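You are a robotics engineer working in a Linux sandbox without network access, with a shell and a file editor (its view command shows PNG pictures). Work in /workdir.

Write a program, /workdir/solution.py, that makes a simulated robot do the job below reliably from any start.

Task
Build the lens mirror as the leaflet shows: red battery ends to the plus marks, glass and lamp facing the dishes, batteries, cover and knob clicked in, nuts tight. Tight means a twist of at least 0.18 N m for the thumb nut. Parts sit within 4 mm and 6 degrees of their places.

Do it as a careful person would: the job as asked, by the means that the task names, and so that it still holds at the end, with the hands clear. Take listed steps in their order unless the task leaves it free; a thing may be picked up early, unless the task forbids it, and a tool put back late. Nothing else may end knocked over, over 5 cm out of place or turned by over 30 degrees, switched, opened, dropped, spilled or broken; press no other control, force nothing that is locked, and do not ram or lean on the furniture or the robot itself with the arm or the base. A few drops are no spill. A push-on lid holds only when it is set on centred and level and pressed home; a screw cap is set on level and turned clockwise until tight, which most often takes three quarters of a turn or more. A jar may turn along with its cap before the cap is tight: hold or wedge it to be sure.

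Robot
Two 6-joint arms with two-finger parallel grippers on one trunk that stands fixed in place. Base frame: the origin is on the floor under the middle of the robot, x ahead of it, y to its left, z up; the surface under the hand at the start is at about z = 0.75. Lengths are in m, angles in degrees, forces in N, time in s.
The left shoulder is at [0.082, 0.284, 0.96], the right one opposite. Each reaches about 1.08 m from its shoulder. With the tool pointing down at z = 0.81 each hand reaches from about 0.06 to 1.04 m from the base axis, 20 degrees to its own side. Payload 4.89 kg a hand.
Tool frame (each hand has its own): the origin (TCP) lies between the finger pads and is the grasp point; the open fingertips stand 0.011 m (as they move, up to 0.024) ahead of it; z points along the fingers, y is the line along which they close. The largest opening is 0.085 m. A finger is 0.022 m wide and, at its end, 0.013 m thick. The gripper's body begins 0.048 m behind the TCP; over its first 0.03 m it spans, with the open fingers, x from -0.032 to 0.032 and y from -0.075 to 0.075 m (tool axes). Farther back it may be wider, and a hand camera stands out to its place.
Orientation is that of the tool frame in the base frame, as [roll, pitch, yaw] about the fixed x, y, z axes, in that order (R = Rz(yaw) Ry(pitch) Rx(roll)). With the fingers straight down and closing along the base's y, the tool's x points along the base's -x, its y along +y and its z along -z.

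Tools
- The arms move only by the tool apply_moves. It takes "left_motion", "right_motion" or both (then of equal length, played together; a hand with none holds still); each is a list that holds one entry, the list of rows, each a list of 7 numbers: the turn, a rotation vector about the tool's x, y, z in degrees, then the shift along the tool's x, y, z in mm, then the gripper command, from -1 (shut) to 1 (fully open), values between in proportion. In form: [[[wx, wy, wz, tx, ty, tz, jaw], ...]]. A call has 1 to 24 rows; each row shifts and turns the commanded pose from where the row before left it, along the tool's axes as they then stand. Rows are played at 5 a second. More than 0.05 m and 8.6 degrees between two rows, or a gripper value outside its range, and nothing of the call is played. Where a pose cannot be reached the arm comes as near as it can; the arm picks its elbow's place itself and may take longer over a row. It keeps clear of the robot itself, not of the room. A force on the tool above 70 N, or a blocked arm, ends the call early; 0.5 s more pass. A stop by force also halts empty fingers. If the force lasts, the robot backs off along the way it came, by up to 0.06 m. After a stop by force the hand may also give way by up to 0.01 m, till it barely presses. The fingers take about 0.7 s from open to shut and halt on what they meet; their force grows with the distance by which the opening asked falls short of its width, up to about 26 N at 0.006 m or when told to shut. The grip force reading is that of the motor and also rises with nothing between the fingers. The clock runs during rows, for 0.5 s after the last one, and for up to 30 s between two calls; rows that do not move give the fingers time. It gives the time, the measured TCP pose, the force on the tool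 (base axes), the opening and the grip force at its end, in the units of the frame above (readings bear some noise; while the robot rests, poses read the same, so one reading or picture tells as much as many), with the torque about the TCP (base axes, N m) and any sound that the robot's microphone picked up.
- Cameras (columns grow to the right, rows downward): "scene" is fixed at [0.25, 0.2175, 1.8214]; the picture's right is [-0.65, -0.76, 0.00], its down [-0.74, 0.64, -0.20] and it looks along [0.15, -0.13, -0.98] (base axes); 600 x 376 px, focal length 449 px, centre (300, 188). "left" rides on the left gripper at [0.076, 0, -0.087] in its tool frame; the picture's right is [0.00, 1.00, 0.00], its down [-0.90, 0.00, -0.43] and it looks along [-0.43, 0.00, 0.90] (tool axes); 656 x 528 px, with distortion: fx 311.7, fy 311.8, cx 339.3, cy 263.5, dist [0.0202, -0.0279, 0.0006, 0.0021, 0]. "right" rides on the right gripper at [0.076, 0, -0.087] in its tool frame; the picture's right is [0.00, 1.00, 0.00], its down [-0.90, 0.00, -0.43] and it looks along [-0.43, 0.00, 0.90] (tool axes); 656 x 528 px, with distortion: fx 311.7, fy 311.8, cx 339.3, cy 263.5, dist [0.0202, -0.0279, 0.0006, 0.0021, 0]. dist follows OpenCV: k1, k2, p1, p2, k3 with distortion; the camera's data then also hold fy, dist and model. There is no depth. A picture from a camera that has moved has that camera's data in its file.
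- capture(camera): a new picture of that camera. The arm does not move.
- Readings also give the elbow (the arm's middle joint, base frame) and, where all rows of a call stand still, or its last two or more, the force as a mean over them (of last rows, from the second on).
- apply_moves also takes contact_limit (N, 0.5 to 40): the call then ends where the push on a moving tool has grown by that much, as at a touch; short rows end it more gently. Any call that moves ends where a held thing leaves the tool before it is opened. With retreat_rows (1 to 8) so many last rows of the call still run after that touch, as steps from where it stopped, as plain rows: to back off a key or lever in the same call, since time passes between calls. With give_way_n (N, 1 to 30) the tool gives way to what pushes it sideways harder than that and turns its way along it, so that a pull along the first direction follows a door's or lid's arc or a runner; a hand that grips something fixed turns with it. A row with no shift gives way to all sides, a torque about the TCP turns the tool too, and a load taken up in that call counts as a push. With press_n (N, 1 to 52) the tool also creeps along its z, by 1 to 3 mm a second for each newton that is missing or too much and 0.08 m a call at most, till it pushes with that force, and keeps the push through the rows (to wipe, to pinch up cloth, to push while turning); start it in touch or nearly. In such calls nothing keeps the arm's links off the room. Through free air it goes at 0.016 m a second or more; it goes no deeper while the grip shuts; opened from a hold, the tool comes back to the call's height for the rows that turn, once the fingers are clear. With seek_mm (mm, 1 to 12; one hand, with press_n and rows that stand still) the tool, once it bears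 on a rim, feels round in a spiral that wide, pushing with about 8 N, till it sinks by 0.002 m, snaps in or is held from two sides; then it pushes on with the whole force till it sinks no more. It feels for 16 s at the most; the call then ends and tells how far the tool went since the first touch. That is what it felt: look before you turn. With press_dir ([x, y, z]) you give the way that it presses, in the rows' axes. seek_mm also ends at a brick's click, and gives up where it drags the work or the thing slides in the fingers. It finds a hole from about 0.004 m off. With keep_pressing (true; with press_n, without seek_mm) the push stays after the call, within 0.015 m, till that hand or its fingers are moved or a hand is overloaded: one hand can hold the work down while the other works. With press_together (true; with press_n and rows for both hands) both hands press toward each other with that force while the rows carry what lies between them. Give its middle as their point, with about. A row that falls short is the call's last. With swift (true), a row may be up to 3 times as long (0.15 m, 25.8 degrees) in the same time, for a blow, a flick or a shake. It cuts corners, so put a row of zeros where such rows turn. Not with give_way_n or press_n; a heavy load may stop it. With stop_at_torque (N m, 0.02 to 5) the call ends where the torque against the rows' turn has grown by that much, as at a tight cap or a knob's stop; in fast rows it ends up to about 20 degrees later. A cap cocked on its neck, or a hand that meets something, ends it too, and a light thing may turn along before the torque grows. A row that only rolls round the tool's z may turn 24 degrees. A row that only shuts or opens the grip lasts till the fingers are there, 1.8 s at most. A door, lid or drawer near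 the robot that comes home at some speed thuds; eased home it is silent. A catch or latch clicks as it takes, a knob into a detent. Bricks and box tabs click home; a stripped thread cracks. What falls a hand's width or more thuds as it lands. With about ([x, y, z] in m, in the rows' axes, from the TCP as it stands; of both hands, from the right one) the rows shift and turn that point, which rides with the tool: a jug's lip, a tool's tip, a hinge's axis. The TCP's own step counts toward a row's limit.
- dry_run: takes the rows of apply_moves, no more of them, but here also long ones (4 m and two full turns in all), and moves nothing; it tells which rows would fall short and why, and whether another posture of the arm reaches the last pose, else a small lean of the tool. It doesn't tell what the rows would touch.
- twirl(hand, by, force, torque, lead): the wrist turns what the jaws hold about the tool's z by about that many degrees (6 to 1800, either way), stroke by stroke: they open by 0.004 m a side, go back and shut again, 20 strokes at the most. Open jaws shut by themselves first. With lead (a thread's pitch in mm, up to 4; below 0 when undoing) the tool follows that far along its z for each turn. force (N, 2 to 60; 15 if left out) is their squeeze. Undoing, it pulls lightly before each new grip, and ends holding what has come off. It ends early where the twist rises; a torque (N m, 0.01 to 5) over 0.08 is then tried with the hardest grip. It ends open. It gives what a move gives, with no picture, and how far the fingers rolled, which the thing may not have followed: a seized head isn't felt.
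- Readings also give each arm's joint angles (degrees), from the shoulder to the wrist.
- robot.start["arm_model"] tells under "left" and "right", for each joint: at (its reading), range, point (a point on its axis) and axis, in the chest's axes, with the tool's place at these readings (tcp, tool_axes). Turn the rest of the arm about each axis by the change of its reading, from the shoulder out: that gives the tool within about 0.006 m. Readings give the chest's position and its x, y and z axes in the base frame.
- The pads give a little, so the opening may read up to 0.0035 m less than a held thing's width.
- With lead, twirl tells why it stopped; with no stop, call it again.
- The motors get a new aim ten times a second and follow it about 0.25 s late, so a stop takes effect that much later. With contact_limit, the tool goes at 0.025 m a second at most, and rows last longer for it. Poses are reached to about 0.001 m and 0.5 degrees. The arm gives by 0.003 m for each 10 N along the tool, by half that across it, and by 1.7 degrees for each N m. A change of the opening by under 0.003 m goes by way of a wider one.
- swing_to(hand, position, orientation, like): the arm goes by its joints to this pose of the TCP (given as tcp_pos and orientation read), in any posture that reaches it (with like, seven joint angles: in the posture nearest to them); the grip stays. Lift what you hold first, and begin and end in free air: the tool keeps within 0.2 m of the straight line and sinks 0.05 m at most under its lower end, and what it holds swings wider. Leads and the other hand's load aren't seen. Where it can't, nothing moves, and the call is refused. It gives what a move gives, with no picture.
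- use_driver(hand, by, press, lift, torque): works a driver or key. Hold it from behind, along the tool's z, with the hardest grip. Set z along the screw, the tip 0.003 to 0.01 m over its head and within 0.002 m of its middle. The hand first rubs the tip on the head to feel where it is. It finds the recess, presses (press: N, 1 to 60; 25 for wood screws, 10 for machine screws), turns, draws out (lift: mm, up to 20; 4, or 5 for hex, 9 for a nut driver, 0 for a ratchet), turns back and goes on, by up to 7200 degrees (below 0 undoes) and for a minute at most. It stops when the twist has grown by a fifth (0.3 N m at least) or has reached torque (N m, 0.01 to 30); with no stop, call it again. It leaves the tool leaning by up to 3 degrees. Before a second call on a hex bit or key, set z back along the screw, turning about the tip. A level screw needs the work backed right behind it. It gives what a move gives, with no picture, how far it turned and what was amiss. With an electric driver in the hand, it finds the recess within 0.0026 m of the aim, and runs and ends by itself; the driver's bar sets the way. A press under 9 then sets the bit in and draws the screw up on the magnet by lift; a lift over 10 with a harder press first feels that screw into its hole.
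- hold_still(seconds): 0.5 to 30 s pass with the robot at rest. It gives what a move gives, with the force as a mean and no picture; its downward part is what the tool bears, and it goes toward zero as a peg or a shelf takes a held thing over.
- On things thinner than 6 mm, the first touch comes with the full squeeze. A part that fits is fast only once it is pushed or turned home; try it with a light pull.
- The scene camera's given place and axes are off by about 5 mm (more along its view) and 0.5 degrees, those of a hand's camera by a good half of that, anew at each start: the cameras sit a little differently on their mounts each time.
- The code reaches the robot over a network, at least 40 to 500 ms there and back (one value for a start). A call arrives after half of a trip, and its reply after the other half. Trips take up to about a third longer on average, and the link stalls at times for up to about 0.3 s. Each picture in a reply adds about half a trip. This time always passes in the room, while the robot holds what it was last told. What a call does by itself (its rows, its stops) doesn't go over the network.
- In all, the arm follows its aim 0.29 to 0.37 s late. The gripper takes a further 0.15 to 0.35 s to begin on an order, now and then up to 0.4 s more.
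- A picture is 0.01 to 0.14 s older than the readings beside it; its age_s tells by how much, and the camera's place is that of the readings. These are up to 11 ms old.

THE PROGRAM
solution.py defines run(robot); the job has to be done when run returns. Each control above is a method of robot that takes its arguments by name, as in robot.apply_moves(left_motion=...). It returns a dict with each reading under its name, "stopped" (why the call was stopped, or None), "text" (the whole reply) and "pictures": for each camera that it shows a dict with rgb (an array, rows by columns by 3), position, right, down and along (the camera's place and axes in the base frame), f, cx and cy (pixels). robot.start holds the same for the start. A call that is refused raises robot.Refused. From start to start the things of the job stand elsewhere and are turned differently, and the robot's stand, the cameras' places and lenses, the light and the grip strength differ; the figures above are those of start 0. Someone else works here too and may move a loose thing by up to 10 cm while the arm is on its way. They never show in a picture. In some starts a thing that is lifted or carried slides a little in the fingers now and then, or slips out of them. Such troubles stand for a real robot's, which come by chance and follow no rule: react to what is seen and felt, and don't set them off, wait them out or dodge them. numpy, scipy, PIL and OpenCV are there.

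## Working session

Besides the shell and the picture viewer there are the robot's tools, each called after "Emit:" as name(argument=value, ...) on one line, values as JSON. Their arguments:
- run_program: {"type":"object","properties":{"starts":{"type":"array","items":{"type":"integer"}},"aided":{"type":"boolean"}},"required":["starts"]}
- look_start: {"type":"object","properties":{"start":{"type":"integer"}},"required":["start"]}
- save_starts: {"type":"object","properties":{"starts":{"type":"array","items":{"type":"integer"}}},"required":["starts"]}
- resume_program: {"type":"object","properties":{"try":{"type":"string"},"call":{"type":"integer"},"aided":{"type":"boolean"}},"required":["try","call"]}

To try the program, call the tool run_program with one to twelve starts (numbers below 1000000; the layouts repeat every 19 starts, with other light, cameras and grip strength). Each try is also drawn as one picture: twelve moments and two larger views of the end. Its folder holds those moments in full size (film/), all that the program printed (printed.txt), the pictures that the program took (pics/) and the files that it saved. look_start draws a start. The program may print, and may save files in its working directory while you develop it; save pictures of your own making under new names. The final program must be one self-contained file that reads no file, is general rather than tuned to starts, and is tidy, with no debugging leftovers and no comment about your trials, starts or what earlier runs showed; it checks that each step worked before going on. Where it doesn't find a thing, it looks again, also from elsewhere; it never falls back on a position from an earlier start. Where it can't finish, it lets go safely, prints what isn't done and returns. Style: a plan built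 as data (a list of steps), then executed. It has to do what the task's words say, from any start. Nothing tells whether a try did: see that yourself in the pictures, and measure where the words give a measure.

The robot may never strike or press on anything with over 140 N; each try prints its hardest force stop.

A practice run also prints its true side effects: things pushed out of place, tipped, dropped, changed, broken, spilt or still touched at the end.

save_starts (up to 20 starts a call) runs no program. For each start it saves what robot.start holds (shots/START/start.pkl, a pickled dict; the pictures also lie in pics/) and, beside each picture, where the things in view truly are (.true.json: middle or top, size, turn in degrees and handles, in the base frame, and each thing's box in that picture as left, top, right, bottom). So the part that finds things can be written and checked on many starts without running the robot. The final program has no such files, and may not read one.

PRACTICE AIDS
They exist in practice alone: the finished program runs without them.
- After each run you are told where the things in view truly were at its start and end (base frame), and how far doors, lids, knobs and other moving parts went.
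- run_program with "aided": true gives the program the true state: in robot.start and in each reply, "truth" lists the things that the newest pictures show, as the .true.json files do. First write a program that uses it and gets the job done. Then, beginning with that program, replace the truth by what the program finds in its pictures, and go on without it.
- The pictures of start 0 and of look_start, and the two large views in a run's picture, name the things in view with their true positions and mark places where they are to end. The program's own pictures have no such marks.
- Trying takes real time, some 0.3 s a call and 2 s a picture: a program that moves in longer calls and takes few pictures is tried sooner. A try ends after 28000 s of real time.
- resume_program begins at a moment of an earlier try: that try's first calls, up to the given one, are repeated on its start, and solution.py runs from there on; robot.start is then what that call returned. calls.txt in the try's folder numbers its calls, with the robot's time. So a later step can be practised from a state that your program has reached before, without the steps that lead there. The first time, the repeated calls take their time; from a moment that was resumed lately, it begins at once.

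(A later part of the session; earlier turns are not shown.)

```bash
        grasp, builds = self.choose_grasp(step)
        self.pick_up(grasp)
        if not builds:
            self.lay_aside()
            return False
        part = step.method(self, step)
        posts = self.built(POST) if step.kind in (POST, MIRROR, BAR, NUT) else []
        if part in self.inspect(grasp.arm, [part] + posts):
            self.lose_sight(part)
            raise Trouble(f'the {part.kind.name} is not to be seen in its seat')
        if not sits(part, step.seat):
            raise Trouble(f'the {part.kind.name} does not sit right')
        part.built = True
        return True

    def follow(self, plan):
        """Carries out the steps in their order. Returns those that are not done."""
        for index, step in enumerate(plan):
            for _ in range(TRIES):
                try:
                    if self.carry_out(step):
                        print(f'done: {step.name}')
                        break
                except Trouble as trouble:
                    print(f'  {step.name}: {trouble}')
                    self.recover()
            else:
                return plan[index:]
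        return []


def sits(part, seat):
    """Whether a part is as near its seat as the job asks."""
    kind = part.kind
    middle = (kind.corners().min(0) + kind.corners().max(0)) / 2
    axes = [2] if kind.twins is SPINS else [0] if kind.rolls else [0, 2]
    angle = min(max(angle_between(part.pose[:3, axis], (seat @ twin)[:3, axis]) for axis in axes) for twin in kind.twins)
    return np.linalg.norm(carry(part.pose, middle) - carry(seat, middle)) < 4 * MM and angle < 6


PLAN = [
    Step('middle battery', BATTERY, place(35, 0, -12.5), Builder.lay_and_press, 20, push=12, release=18.5),
    Step('left battery', BATTERY, place(35, 22, -12.5), Builder.lay_and_press, 20, push=12, release=18.5),
    Step('right battery', BATTERY, place(35, -22, -12.5), Builder.lay_and_press, 20, push=12, release=18.5),
    Step('battery cover', COVER, place(35, 0, -2), Builder.push_in, 2.5, push=14, clicks=True),
    Step('dimmer knob', KNOB, place(-42, 0, 8.3), Builder.push_in, 9.5, push=14, clicks=True),
    Step('blue dish', BLUE_DISH, place(-42, 48, 2.2), Builder.push_in, 6, push=6),
    Step('green dish', GREEN_DISH, place(-42, -48, 2.2), Builder.push_in, 6, push=6),
    Step('right post', POST, place(-4, -72, -20, 180), Builder.stand_in, 20, push=8),
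    Step('left post', POST, place(-4, 72, -20), Builder.stand_in, 20, push=8),
    Step('mirror', MIRROR, place(-4, 0, 75.3), Builder.stand_in, 78, on_posts=True),
    Step('lamp bar', BAR, place(-4, 0, 149.2), Builder.stand_in, 25, on_posts=True),
    Step('right nut', NUT, place(-4, -76, 163.2), Builder.screw_on, 5, push=5, on_posts=True),
    Step('left nut', NUT, place(-4, 76, 163.2), Builder.screw_on, 5, push=5, on_posts=True),
]


def run(robot):
    builder = Builder(robot)
    left = PLAN
    try:
        builder.get_bearings()
        left = builder.follow(PLAN)
        for arm in builder.arms:
            builder.park(arm)
    except Trouble as trouble:
        print(trouble)
    print('not done: ' + ', '.join(step.name for step in left) if left else 'the lens mirror is built')
E
python - <<'E'
p='/workdir/src/a_geometry.py'
s=open(p).read()
s=s.replace("import functools\n","import dataclasses\nimport functools\n")
open(p,'w').write(s)
p='/workdir/src/b1_parts.py'
s=open(p).read()
s=s.replace("KNOB_SHAFT =","LEAFLET_AT_NEAREST = box(0, 20, -400, 400, 0, 310, place(200, 0, -33.5) @ turn('y', 26))\nKNOB_SHAFT =")
open(p,'w').write(s)
p='/workdir/src/g_build.py'
s=open(p).read()
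s=s.replace("-arm.outward * (point[1] + 0.02 * arm.pose[2, 3] * 0))","-arm.outward * point[1])")
open(p,'w').write(s)
E
cat > dev/trace.py <<'E'


# ===== development trace (not part of the final program) =====
import pickle as _pk, time as _time, traceback as _tb
_LOG = open('trace.txt', 'w'); _N = {'pic': 0, 'call': 0, 'clock': 0, 'step': 'start'}; _B = {}
_NAMES = {'battery': 'battery', 'cover': 'battery cover', 'knob': 'dimmer knob', 'blue dish': 'lens dish', 'green dish': 'lens dish',
          'post': 'grooved post', 'mirror': 'round mirror', 'lamp bar': 'lamp bar', 'nut': 'thumb nut'}
def _log(*a):
    print(f"[{_N['call']} {_N['clock']:.0f}]", *a, file=_LOG); _LOG.flush()
def _show(p):
    return f"{np.round(p[:3,3]*1e3,1).tolist()} {np.round(Rotation.from_matrix(p[:3,:3]).as_euler('xyz',degrees=True),1).tolist()}".replace(', ', ',')
def _true(part):
    T = _N.get('truth') or []; f = _N.get('foot')
    c = part.kind.corners(); m = carry(part.pose, (c.min(0) + c.max(0)) / 2)
    T = [t for t in T if t['name'] == _NAMES[part.kind.name]]
    if not T or f is None: return ''
    t = min(T, key=lambda t: np.linalg.norm(np.array(t['centre']) - f - m))
    return f"est-true {np.round((m - np.array(t['centre']) + f) * 1e3, 1).tolist()} tilt {t['tilt']} yaw {t['yaw']}"
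class _Proxy:
    def __init__(s, r): s.r = r; s.start = r.start; s.Refused = r.Refused
    def __getattr__(s, name):
        def call(**kw):
            _N['call'] += 1
            r = getattr(s.r, name)(**kw)
            if r.get('truth'):
                _N['truth'] = r['truth']
                for t in r['truth']:
                    if t['name'] == 'mirror foot' and 'foot' not in _N: _N['foot'] = np.array(t['centre']) + [0.0004, 0.0004, 0.0085]
            if name == 'capture':
                _N['pic'] += 1; _N['reply'] = r; return r
            _N['clock'] = r.get('clock', 0)
            side = kw.get('hand') or [k for k in kw if k.endswith('_motion')][0][:-7]
            keep = [l.replace("the force on the tool changed by as much as was asked; the commanded pose now lies on the row's line, as far along as the tool got", 'TOUCH')[:170]
                    for l in r['text'].split('\n') if not l.startswith(('left_', 'right_', 'chest', 'clock'))]
            opts = {k: v for k, v in kw.items() if not k.endswith('_motion') and k != 'press_dir'}
            arm = [a for a in _B['b'].arms if a.side == side][0]
            z = carry(arm.frame, np.array(r[side + '_tcp_pos']))
            _log('   .', side[0], name[:5], len(kw.get(side + '_motion', [[]])[0]), opts or '', np.round(z * 1e3, 1).tolist(), r[side + '_orientation'], 'f', r[side + '_ft_force'], 'gap', r[side + '_finger_gap'], keep or '')
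            if name == 'twirl' and 'keys' not in _N: _N['keys'] = 1; _log({k: v for k, v in r.items() if not k.startswith(('left_', 'right_', 'chest', 'text', 'truth'))})
            return r
        return call
def _wrap(cls, name, after=None, before=None):
    f = getattr(cls, name)
    def g(self, *a, **k):
        if before: before(self, *a, **k)
        t = _time.process_time(); r = f(self, *a, **k)
        if after: after(self, r, _time.process_time() - t, *a, **k)
        return r
    setattr(cls, name, g)
def _captured(arm, view, dt):
    b = _B['b']; n = f"v{_N['pic']:03d}"; view.name = n
    g = b.grasp
    _pk.dump(dict(picture={k: v for k, v in _N['reply']['pictures'][arm.side].items() if k != 'rgb'}, side=arm.side, gap=arm.gap, mount=arm.mount, frame=arm.frame, error=arm.camera_error, step=_N['step'],
                  truth=_N['reply'].get('truth'), foot=_N.get('foot'), parts=[(p.kind.name, p.pose, p.built) for p in b.bench.parts], leaflets=[(l.corners, l.faces) for l in b.bench.leaflets],
                  held=g and (b.bench.parts.index(g.part), g.hold)), open(n + '.pkl', 'wb'))
    cv2.imwrite(n + '.png', view.pixels[:, :, ::-1]); _log('   pic', n, arm.side, 'drift', round(distance(view.tool, arm.pose) * 1e3, 2))
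_wrap(Arm, 'capture', _captured)
_wrap(Builder, '__init__', before=lambda b, r: _B.update(b=b))
_wrap(Builder, 'carry_out', before=lambda b, s: (_N.update(step=s.name), _log('STEP', s.name)))
_wrap(Builder, 'get_bearings', lambda b, r, dt: [_log('CAL', a.side, _show(inverse(a.frame)), _show(a.camera_error)) for a in b.arms] + [_log('LEAF', [(np.round(l.low, 3).tolist(), np.round(l.high, 3).tolist()) for l in b.bench.leaflets])])
_wrap(Builder, 'take_stock', lambda b, r, dt, v: [_log('STOCK', round(dt), len(b.bench.parts))] + [_log('    ', p.kind.name, _show(p.pose)) for p in b.bench.parts if not p.built])
_wrap(Builder, 'choose_grasp', lambda b, r, dt, s: _log(' GRASP', r[0].arm.side, r[1], 'part', _show(r[0].part.pose), 'hold', _show(r[0].hold), r[0].opening, round(dt, 1)))
_wrap(Builder, 'refit', lambda b, r, dt, p, v, d, *a: _log('  FIT', p.kind.name, [x.name for x in v], d[0], r.seen.tolist(), r.matched.tolist(), round(r.share, 2), _show(r.pose), 'moved', _show(at((r.pose - p.pose)[:3, 3], r.pose @ inverse(p.pose))), _true(Part(p.kind, r.pose))))
_wrap(Builder, 'measure_hold', lambda b, r, dt: _log('  HOLD', _show(b.grasp.hold), 'frame', _show(inverse(b.grasp.arm.frame))))
_wrap(Builder, 'height_over', lambda b, r, dt, s: _log('  height', round(r * 1e3, 2)))
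_wrap(Builder, 'recover', before=lambda b: _log('TROUBLE', _tb.format_exc().strip().split('\n')[-1]))
_run = run
def run(robot):
    try: _run(_Proxy(robot))
    except BaseException:
        _log(_tb.format_exc()); raise
    finally: _log('END', 'pics', _N['pic'], 'cpu', round(_time.process_time()))
E
cat > dev/fake.py <<'E'
"""A kinematic stand-in for the robot, to check the planning offline on the true layouts."""
from util import *
import json
KN={'battery':BATTERY,'battery cover':COVER,'dimmer knob':KNOB,'lens dish':BLUE_DISH,'grooved post':POST,'round mirror':MIRROR,'lamp bar':BAR,'thumb nut':NUT}
def layout(s):
    T={}
    for f in glob.glob(f'/workdir/shots/{s}/pics/*.true.json'):
        d=json.load(open(f)); d=d if isinstance(d,list) else [v for v in d.values() if isinstance(v,list) and v and isinstance(v[0],dict)][0]
        for t in d: T[(t['name'],tuple(t['centre']))]=t
    return list(T.values())
class R:
    def __init__(s,n): s.start=pickle.load(open(f'/workdir/shots/{n}/start.pkl','rb'))
def builder(n):
    T=layout(n); F=np.array([t for t in T if t['name']=='mirror foot'][0]['centre'])+[0.0004,0.0004,0.0085]
    b=Builder(R(n)); dishes=[BLUE_DISH,GREEN_DISH]
    for a in b.arms: a.frame=shift(*-F)
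    b.bench.parts=[Part(k,r) for k in KIT for r in k.racks]
    for t in T:
        if t['name']=='mirror leaflet':
            b.bench.leaflets=[box(-4,15,-240,240,-150,160,shift(*(t['centre']-F))@turn('z',t['yaw']+90)@turn('y',26)@shift(-0.03))]
        k=KN.get(t['name'])
        if k and not k.racks:
            if k is BLUE_DISH: k=dishes.pop()
            c=k.corners(); m=(c.min(0)+c.max(0))/2; p=t['centre']-F
            W=ways_to_lie(k,shift(*p)@turn('z',t['yaw']+90)); P=min(W,key=lambda w:abs(angle_between(w[:3,2],UP)-t['tilt']*(t['tilt']<40)))
            if k is BATTERY and p[2]>-0.0215: P=W[0]
            b.bench.parts.append(Part(k,at(p-P[:3,:3]@m,P)))
    return b
def jump(arm,pose):
    arm.joints=arm.joints_for(pose); arm.reading=inverse(arm.frame)@pose
if __name__=='__main__':
  for n in map(int,sys.argv[1:]):
    b=builder(n); out=[]; t0=time.time()
    for a in b.arms: jump(a,a.frame@shift(0.42,0.52*a.outward,1.1)@POINTING_DOWN)
    for step in PLAN:
        try:
            if not b.bench.loose(step.kind): out.append(step.name+' MISSING'); continue
            g,ok=b.choose_grasp(step); a=g.arm; a.opening=g.opening
            lean=angle_between(-g.hold[:3,2],UP); tool=g.part.pose@g.hold
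            gap=b.bench.gaps(a,tool,a.joints_for(tool),g.opening,[o for o in b.bench.obstacles(g.part) if o is not TABLE and o is not BOARD]).min(initial=0.012)
            b.bench.route(a,g.part.pose@raised(g.hold,APPROACH)); jump(a,raised(tool,0.03))
            note=f"{a.side[0]}{'' if ok else ' STAGE'}{f' lean{lean:.0f}' if lean>1 else ''}{' narrow' if g.opening<(g.grip.width+7)*MM else ''}{f' gap{gap*1e3:.0f}' if gap<0.006 else ''}{' w%d'%g.grip.width if g.grip is not step.kind.grips[0] else ''}"
            if ok:
                S=b.seats(step,step.release); bu,i=b.bench.best_seat(g,S,b.bench.obstacles(g.part))
                goal=raised(b.seats(step)[i],(step.entry+18)*MM)@g.hold; c,sp=b.bench.route(a,goal,g); jump(a,goal)
                note+=f" h{(c[1]@inverse(g.hold))[2,3]*1e3:.0f}"
            else: b.bench.free_spots(g.part)
            g.part.pose=step.seat; g.part.built=True
            v=b.bench.viewpoint(a,carry(g.part.pose,g.part.kind.skin[::9]),[TABLE],[]); b.bench.route(a,v); jump(a,v)
            out.append(step.kind.name[:5]+':'+note)
        except Trouble as e: out.append(f'{step.name} !!{e}'); p=b.bench.loose(step.kind)[0]; p.pose=step.seat; p.built=True
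    print(n,round(time.time()-t0),' | '.join(out),flush=True)
E
cd dev && python build.py && OMP_NUM_THREADS=1 python fake.py 0 1
```

```text
0 23 batte:l h26 | batte:l h126 | batte:r STAGE lean12 w50 | cover:l lean24 h118 | knob:r h36 | blue :r h26 | green:r h26 | post:l h38 | post:l h18 | mirro:r h231 | lamp :r h192 | nut:r h186 | nut:l h186
1 25 batte:l lean24 gap5 h26 | batte:r lean36 gap4 h85 | batte:l lean36 gap2 h146 | cover:l h178 | knob:r lean12 gap6 h116 | blue :r h46 | green:r h26 | post:l h38 | post:l h18 | mirro:r h231 | lamp :r h192 | nut:l h186 | nut:l lean36 h186
```

```bash
cd /workdir && ls && wc -l src/*.py dev/*.py
```

```text
dev
pics
runs
shots
solution.py
src
start0
tmp
   182 src/a_geometry.py
   117 src/b1_parts.py
    45 src/b2_hand.py
   226 src/c_vision.py
   180 src/d_search.py
   144 src/e_arm.py
   168 src/f_bench.py
   466 src/g_build.py
     5 dev/build.py
    50 dev/calib0.py
    14 dev/exp1.py
    33 dev/exp2.py
    40 dev/exp3.py
    54 dev/exp4.py
    43 dev/exp5.py
    52 dev/explib.py
    75 dev/explib2.py
    52 dev/fake.py
  1528 dev/lib.py
    26 dev/meas1.py
    15 dev/mont.py
    15 dev/sets.py
    15 dev/sheet.py
    11 dev/t_cal.py
    15 dev/t_cal2.py
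    30 dev/t_cal3.py
    16 dev/t_cal4.py
    20 dev/t_dims.py
    57 dev/t_dims2.py
    12 dev/t_dims3.py
    18 dev/t_find.py
    16 dev/t_x.py
    72 dev/trace.py
    25 dev/util.py
    42 dev/vis0.py
  3879 total
```

```bash
cd /workdir && cat src/a_geometry.py src/b1_parts.py src/b2_hand.py
```

```text
"""Builds the lens mirror of the leaflet with a two-armed robot.

The hand cameras are calibrated on the mirror's foot, every part is found by fitting its model to the edges in
several pictures, and the steps of PLAN are then carried out and checked one after the other.
"""
import dataclasses
import functools
import itertools
from dataclasses import dataclass, field
from typing import Callable

import cv2
import numpy as np
from scipy import ndimage
from scipy.optimize import least_squares
from scipy.spatial.transform import Rotation

MM = 0.001
UP = np.array([0.0, 0.0, 1.0])


# ---------------------------------------------------------------------------------------------------------------
# Poses (4 x 4 matrices) and convex solids
# ---------------------------------------------------------------------------------------------------------------

def shift(x=0.0, y=0.0, z=0.0):
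    pose = np.eye(4)
    pose[:3, 3] = x, y, z
    return pose


def turned(vector):
    """The turn by a rotation vector, in radians."""
    pose = np.eye(4)
    pose[:3, :3] = cv2.Rodrigues(np.asarray(vector, float))[0]
    return pose


def turn(axis, degrees):
    return turned(np.radians(degrees) * np.eye(3)['xyz'.index(axis)])


def turn_vector(pose):
    return Rotation.from_matrix(pose[:3, :3]).as_rotvec()


def at(position, pose):
    """The orientation of a pose, put at another position."""
    pose = pose.copy()
    pose[:3, 3] = position
    return pose


def with_axes(position, axes):
    """The pose at a position whose x, y and z axes are, as nearly as can be, the given ones."""
    return at(position, turned(Rotation.from_matrix(np.transpose(axes)).as_rotvec()))


def inverse(pose):
    return at(-pose[:3, :3].T @ pose[:3, 3], at(0.0, pose).T)


def carry(pose, points):
    return points @ pose[:3, :3].T + pose[:3, 3]


def unit(vectors):
    return vectors / (np.linalg.norm(vectors, axis=-1, keepdims=True) + 1e-12)


def angle_between(a, b):
    return float(np.degrees(np.arccos(np.clip(unit(a) @ unit(b), -1.0, 1.0))))


def distance(a, b):
    return float(np.linalg.norm(a[:3, 3] - b[:3, 3]))


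def heading(pose):
    """The direction of a pose's x axis seen from above, in degrees."""
    return float(np.degrees(np.arctan2(pose[1, 0] - pose[0, 1], pose[0, 0] + pose[1, 1])))


def apart(a, b):
    """The angle between two poses, in degrees."""
    return float(np.degrees(np.linalg.norm(turn_vector(inverse(a) @ b))))


def raised(pose, height):
    return shift(z=height) @ pose


def sweep(start, goal, shares, spin=None):
    """Poses on the straight way from start to goal, turning by `spin` degrees about the vertical on the way."""
    spin = heading(goal @ inverse(start)) if spin is None else spin
    rest = turn_vector(inverse(start) @ turn('z', -spin) @ goal)
    return [at(start[:3, 3] + share * (goal - start)[:3, 3], turn('z', share * spin) @ start @ turned(share * rest))
            for share in shares]


def circle(radius, x=0.0, y=0.0, sides=40):
    angles = np.linspace(0.0, 2 * np.pi, sides, endpoint=False)
    return np.c_[x + radius * np.cos(angles), y + radius * np.sin(angles)]


def rectangle(x0, x1, y0, y1, radius=0.0):
    corners = np.array([(x1 - radius, y1 - radius), (x0 + radius, y1 - radius),
                        (x0 + radius, y0 + radius), (x1 - radius, y0 + radius)], float)
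    if not radius:
        return corners
    arcs = np.radians(90 * np.arange(4)[:, None] + np.linspace(0, 90, 4))
    return (corners[:, None] + radius * np.stack([np.cos(arcs), np.sin(arcs)], -1)).reshape(-1, 2)


def loop(outline, z, frame=np.eye(4)):
    """An outline in mm at the height z of a frame, as points in m."""
    return carry(frame, np.c_[outline, np.full(len(outline), z)] * MM)


class Solid:
    """A convex body: its corners, and its faces as rows of outward normal and offset."""

    def __init__(self, corners, faces):
        self.corners, self.faces = corners, faces
        self.low, self.high = corners.min(0), corners.max(0)

    def moved(self, pose):
        normals = self.faces[:, :3] @ pose[:3, :3].T
        return Solid(carry(pose, self.corners), np.c_[normals, self.faces[:, 3] + normals @ pose[:3, 3]])

    def clearance(self, points):
        """How far the points are outside, at least."""
        return (points @ self.faces[:, :3].T - self.faces[:, 3]).max(-1)

    def hides(self, eye, points, margin=0.0):
        """Which of the points the body, grown by a margin, hides from the eye."""
        outside = self.faces[:, :3] @ eye - self.faces[:, 3] - margin
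        rate = (points - eye) @ self.faces[:, :3].T
        crossing = -outside / np.where(np.abs(rate) < 1e-12, 1e-12, rate)
        enter = np.where(rate < 0, crossing, 0.0).max(1)
        leave = np.where(rate >= 0, crossing, 1.0).min(1)
        return enter < np.minimum(leave, 1.0)

    def skin(self, spacing):
        """Points on the surface, about that far apart."""
        low, high = np.split(self.corners, 2)
        rim = np.r_[0, np.cumsum(np.linalg.norm(np.roll(low, -1, 0) - low, axis=1))]
        stops = np.linspace(0, rim[-1], int(np.ceil(rim[-1] / spacing)), endpoint=False)
        ring = np.stack([np.interp(stops, rim, np.r_[column, column[0]]) for column in low.T], 1)
        ring = np.r_[ring, low] if len(low) == 4 else ring
        rise, middle = high[0] - low[0], low.mean(0)
        walls = [ring + share * rise for share in np.linspace(0, 1, int(np.ceil(np.linalg.norm(rise) / spacing)) + 1)]
        shares = np.arange(0, 1, spacing / np.linalg.norm(ring - middle, axis=1).max())[1:]
        lid = np.vstack([middle] + [middle + share * (ring[::2] - middle) for share in shares])
        return np.vstack(walls + [lid, lid + rise])


def prism(outline, z0, z1, frame=np.eye(4)):
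    """A convex outline in mm, drawn out from z0 to z1 along the z axis of a frame."""
    sides = np.roll(outline, -1, 0) - outline
    normals = unit(np.c_[sides[:, 1], -sides[:, 0]])
    walls = np.c_[normals, np.zeros(len(outline)), (normals * outline).sum(1) * MM]
    faces = np.r_[walls, [[0, 0, 1, z1 * MM], [0, 0, -1, -z0 * MM]]]
    return Solid(np.r_[loop(outline, z0), loop(outline, z1)], faces).moved(frame)


def box(x0, x1, y0, y1, z0, z1, frame=np.eye(4)):
    return prism(rectangle(x0, x1, *sorted((y0, y1))), z0, z1, frame)


def clearances(points, radii, solids, limit):
    """How far a set of balls keeps from each solid that it comes nearer to than a limit."""
    lows, highs = points - (radii[:, None] + limit), points + (radii[:, None] + limit)
    low, high = lows.min(0), highs.max(0)
    found = []
    for solid in solids:
        if (solid.low < high).all() and (solid.high > low).all():
            near = ((highs > solid.low) & (lows < solid.high)).all(1)
            found.append((solid.clearance(points[near]) - radii[near]).min(initial=limit))
    return np.array([gap for gap in found if gap < limit])


# ---------------------------------------------------------------------------------------------------------------
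# The kit. Sizes are in mm; each part's frame lies as the foot's does once the part is built in: x points from
# the dishes to the batteries, z up, and the foot's origin is the middle of its top.
# ---------------------------------------------------------------------------------------------------------------

ALONG_X = turn('y', 90)
ALONG_Y = turn('x', -90)
HALF_TURN = turn('z', 180)
SPINS = tuple(turn('z', angle) for angle in range(0, 360, 15))
BOARD_TOP, TABLE_TOP = -27.5 * MM, -33.5 * MM


@dataclass
class Grip:
    """A way to hold a part from above, closing along its y (or its x), with the fingertips at the height `tips`."""
    width: float
    tips: float
    along_x: bool = False
    middle: float = 0.0
    slides: tuple = (0,)
    leans: tuple = (0, 12, -12, 24, -24, 36, -36)
    builds: bool = True


@dataclass(eq=False)
class Kind:
    """A kind of part, as the cameras and the fingers meet it.

    body: its solids, each with the tone (see View.tone) in which it stands out, or None if it does not.
    marks: closed lines on it, each with the tone that is stronger inside of it.
    grips: the ways to hold it. Those that do not build only serve to lay it somewhere else.
    twins: the turns about z that leave it the same.
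    rolls: whether it is round about x.
    tell: a point and the tone that it has, which tell the part from itself turned round.
    racks: the places in which it stands on the board, if it does not lie about.
    """
    name: str
    body: list
    marks: list = field(default_factory=list)
    grips: list = field(default_factory=list)
    twins: tuple = (np.eye(4),)
    rolls: bool = False
    tell: tuple = ()
    racks: tuple = ()

    def solids(self, pose):
        return [solid.moved(pose) for solid, _ in self.body]

    def corners(self, pose=np.eye(4)):
        return carry(pose, np.vstack([solid.corners for solid, _ in self.body]))

    def skin(self):
        return np.vstack([solid.skin(6 * MM) for solid, _ in self.body])

    def upright(self, pose):
        """The same pose, with the z axis of a part that rolls turned as far up as it goes."""
        return pose @ turn('x', np.degrees(np.arctan2(-pose[2, 1], pose[2, 2]))) if self.rolls else pose


def place(x, y, z, yaw=0):
    return shift(x * MM, y * MM, z * MM) @ turn('z', yaw)


def dish(colour):
    return Kind(f'{colour} dish', [(prism(circle(18.7), -7.6, 7.4), colour)], [(loop(circle(16.6), 7.4), 'dark')],
                [Grip(38, -0.5)], SPINS)


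FOOT = Kind('foot', [(prism(rectangle(-69, 69, -92, 92, 14), -27.5, 0), None)],
            [(loop(circle(23.4, -42, 48), 0), 'blue'), (loop(circle(23.4, -42, -48), 0), 'teal'),
             (loop(rectangle(-14.3, 6.3, 62.7, 81.3), 0), 'dark'),
             (loop(rectangle(-14.3, 6.3, -81.3, -62.7), 0), 'dark'),
             (loop(rectangle(7.9, 62, -37.1, 37.1), 0), 'dark')])
BATTERY = Kind('battery', [(prism(circle(6.8, sides=32), -24, 24, ALONG_X), 'warm')],
               [(loop(circle(6.85, sides=32), 11.7, ALONG_X), 'any')],
               [Grip(14, -3.5, slides=(0, 6, -6)), Grip(50, -3.5, along_x=True, builds=False)],
               rolls=True, tell=((18, 0, 0), 'red'))
COVER = Kind('cover', [(box(-30, 30, -40, 40, 2.3, 4), 'grey'), (box(-15, 15, -5.5, 5.5, 4, 15.2), None),
                       (box(-26, 26, -36, 36, 0, 2.3), None)],
             [(loop(rectangle(-14.7, 14.7, -5.3, 5.3), 15.2), 'light')],
             [Grip(12, 6.5), Grip(30, 6.5, along_x=True)], (np.eye(4), HALF_TURN))
KNOB = Kind('knob', [(prism(circle(10.9), -7.2, 6.4), 'warm')], [], [Grip(22, -3.5)], SPINS)
BLUE_DISH, GREEN_DISH = dish('blue'), dish('green')
POST = Kind('post', [(prism(rectangle(-10, 10, -9, 9, 1.8), 0, 161.5), 'teal'),
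                     (prism(circle(3, 0, 4, 12), 161.5, 187), None)],
            [(loop(rectangle(-4.5, 4.5, -161.5, -85), -9, ALONG_Y), 'dark')],
            [Grip(20, 131, along_x=True, leans=(0, 12, -12))],
            racks=(place(95, 185, -23.5), place(95, 255, -23.5)))
MIRROR = Kind('mirror', [(prism(circle(59.4, sides=72), -5.8, 5.8, ALONG_X), 'any'),
                         (box(-4, 4, 59.4, 70, -10.4, 10.4), 'dark'), (box(-4, 4, -70, -59.4, -10.4, 10.4), 'dark')],
              [(loop(circle(54, sides=72), -5.8, ALONG_X), 'any')],
              [Grip(12, 27, along_x=True, leans=(0, 12, -12))], racks=(place(95, -212, 35.7),))
BAR = Kind('lamp bar', [(prism(rectangle(-13, 13, -88, 88, 6), -6.8, 6.7), 'teal'),
                        (box(-16.8, -13, -57.2, 57.2, -5, 4.4), 'light')],
           [(loop(circle(4.3, 0, y), 6.7), 'dark') for y in (-76, 76)],
           [Grip(30, -3, along_x=True, middle=-2, slides=(0, 15, -15, 30, -30)),
            Grip(30, -3, along_x=True, middle=-2, slides=(45, -45), builds=False)],
           tell=((-15, 0, 2), 'warm'))
NUT = Kind('nut', [(prism(circle(12.8), -3, 6.4), 'dark'), (prism(circle(8, sides=16), -7, -3), None)],
           [(loop(circle(3.2), 6.4), 'dark')], [Grip(25.5, -3.5)], SPINS)

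BOARD = box(-118, 138, -308, 308, -33.5, -27.5)
TABLE = box(-1000, 1000, -1500, 1500, -100, -33.5)
LEAFLET_AT_NEAREST = box(0, 20, -400, 400, 0, 310, place(200, 0, -33.5) @ turn('y', 26))
KNOB_SHAFT = prism(circle(3, -42, 0, 12), 0, 10)
BOARD_FITTINGS = [box(79, 111, 169, 271, -27.5, -1), box(83, 107, -255, -169, -27.5, -5)] + [
    box(x - 3, x + 3, y - 11, y + 11, -27.5, -17) for x in (-83, -48) for y in (190, 232, 274)]


def ground(points):
    """The height of the foot, the board or the table under the points."""
    over = [((points[..., :2] > solid.low[:2]) & (points[..., :2] < solid.high[:2])).all(-1)
            for solid in (FOOT.body[0][0], BOARD)]
    return np.select(over, [0.0, BOARD_TOP], TABLE_TOP)


# ---------------------------------------------------------------------------------------------------------------
# The hand's shape, in the tool frame
# ---------------------------------------------------------------------------------------------------------------

WIDEST = 85 * MM
POINTING_DOWN = turn('y', 180)
LINK_RADIUS = 65 * MM


def tip_reach(gap):
    """How far the fingertips stand ahead of the TCP: they swing forward as they close."""
    return np.sqrt(0.0571 ** 2 - (gap / 2 - 0.0049) ** 2) - 0.033


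def finger_solids(gap):
    """Both fingers (pad, knuckle and two links each), and the palm."""
    half, tip = gap / 2 / MM, tip_reach(gap) / MM
    solids = []
    for side in (1, -1):
        solids += [box(-11, 11, side * half, side * (half + 13), tip - 38, tip),
                   box(-14, 14, side * (half + 8), side * (half + 23), tip - 40, tip - 22),
                   box(-20, 20, side * (half + 1), side * (half + 33), tip - 60, tip - 37),
                   box(-20, 20, side * 8, side * (63 + 0.28 * half), -95, tip - 60)]
    return solids + [box(-32, 32, -42, 42, -110, -66)]


@functools.cache
def hand_balls(gap):
    """Points on the hand, and the room that each needs: little at the fingertips, more further up."""
    solids = finger_solids(gap) + [box(-42, 42, -45, 45, -190, -85), box(30, 105, -35, 35, -135, -68)]
    points = np.vstack([solid.skin(5 * MM if solid.high[2] > -0.02 else 9 * MM) for solid in solids])
    return points, np.interp(tip_reach(gap) - points[:, 2], [0.015, 0.06, 0.1], [0.0, 3 * MM, 6 * MM])


def holds(kind):
    """All the ways to hold a kind of part: (the grip, the tool's pose in the part's frame, how awkward it is)."""
    for rank, grip in enumerate(kind.grips):
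        for lean, slide, spin in itertools.product(grip.leans, grip.slides,
                                                   SPINS if kind.twins is SPINS else (np.eye(4), HALF_TURN)):
            tips = grip.tips + 11 * abs(np.sin(np.radians(lean)))
            tool = (place(grip.middle, 0, 0, 90 * grip.along_x) @ spin @ place(slide, 0, tips)
                    @ turn('y', lean) @ POINTING_DOWN @ shift(z=-tip_reach(grip.width * MM)))
            yield grip, tool, 0.4 * rank + (lean / 24) ** 2 + 0.025 * abs(lean) + 0.015 * abs(slide)
```

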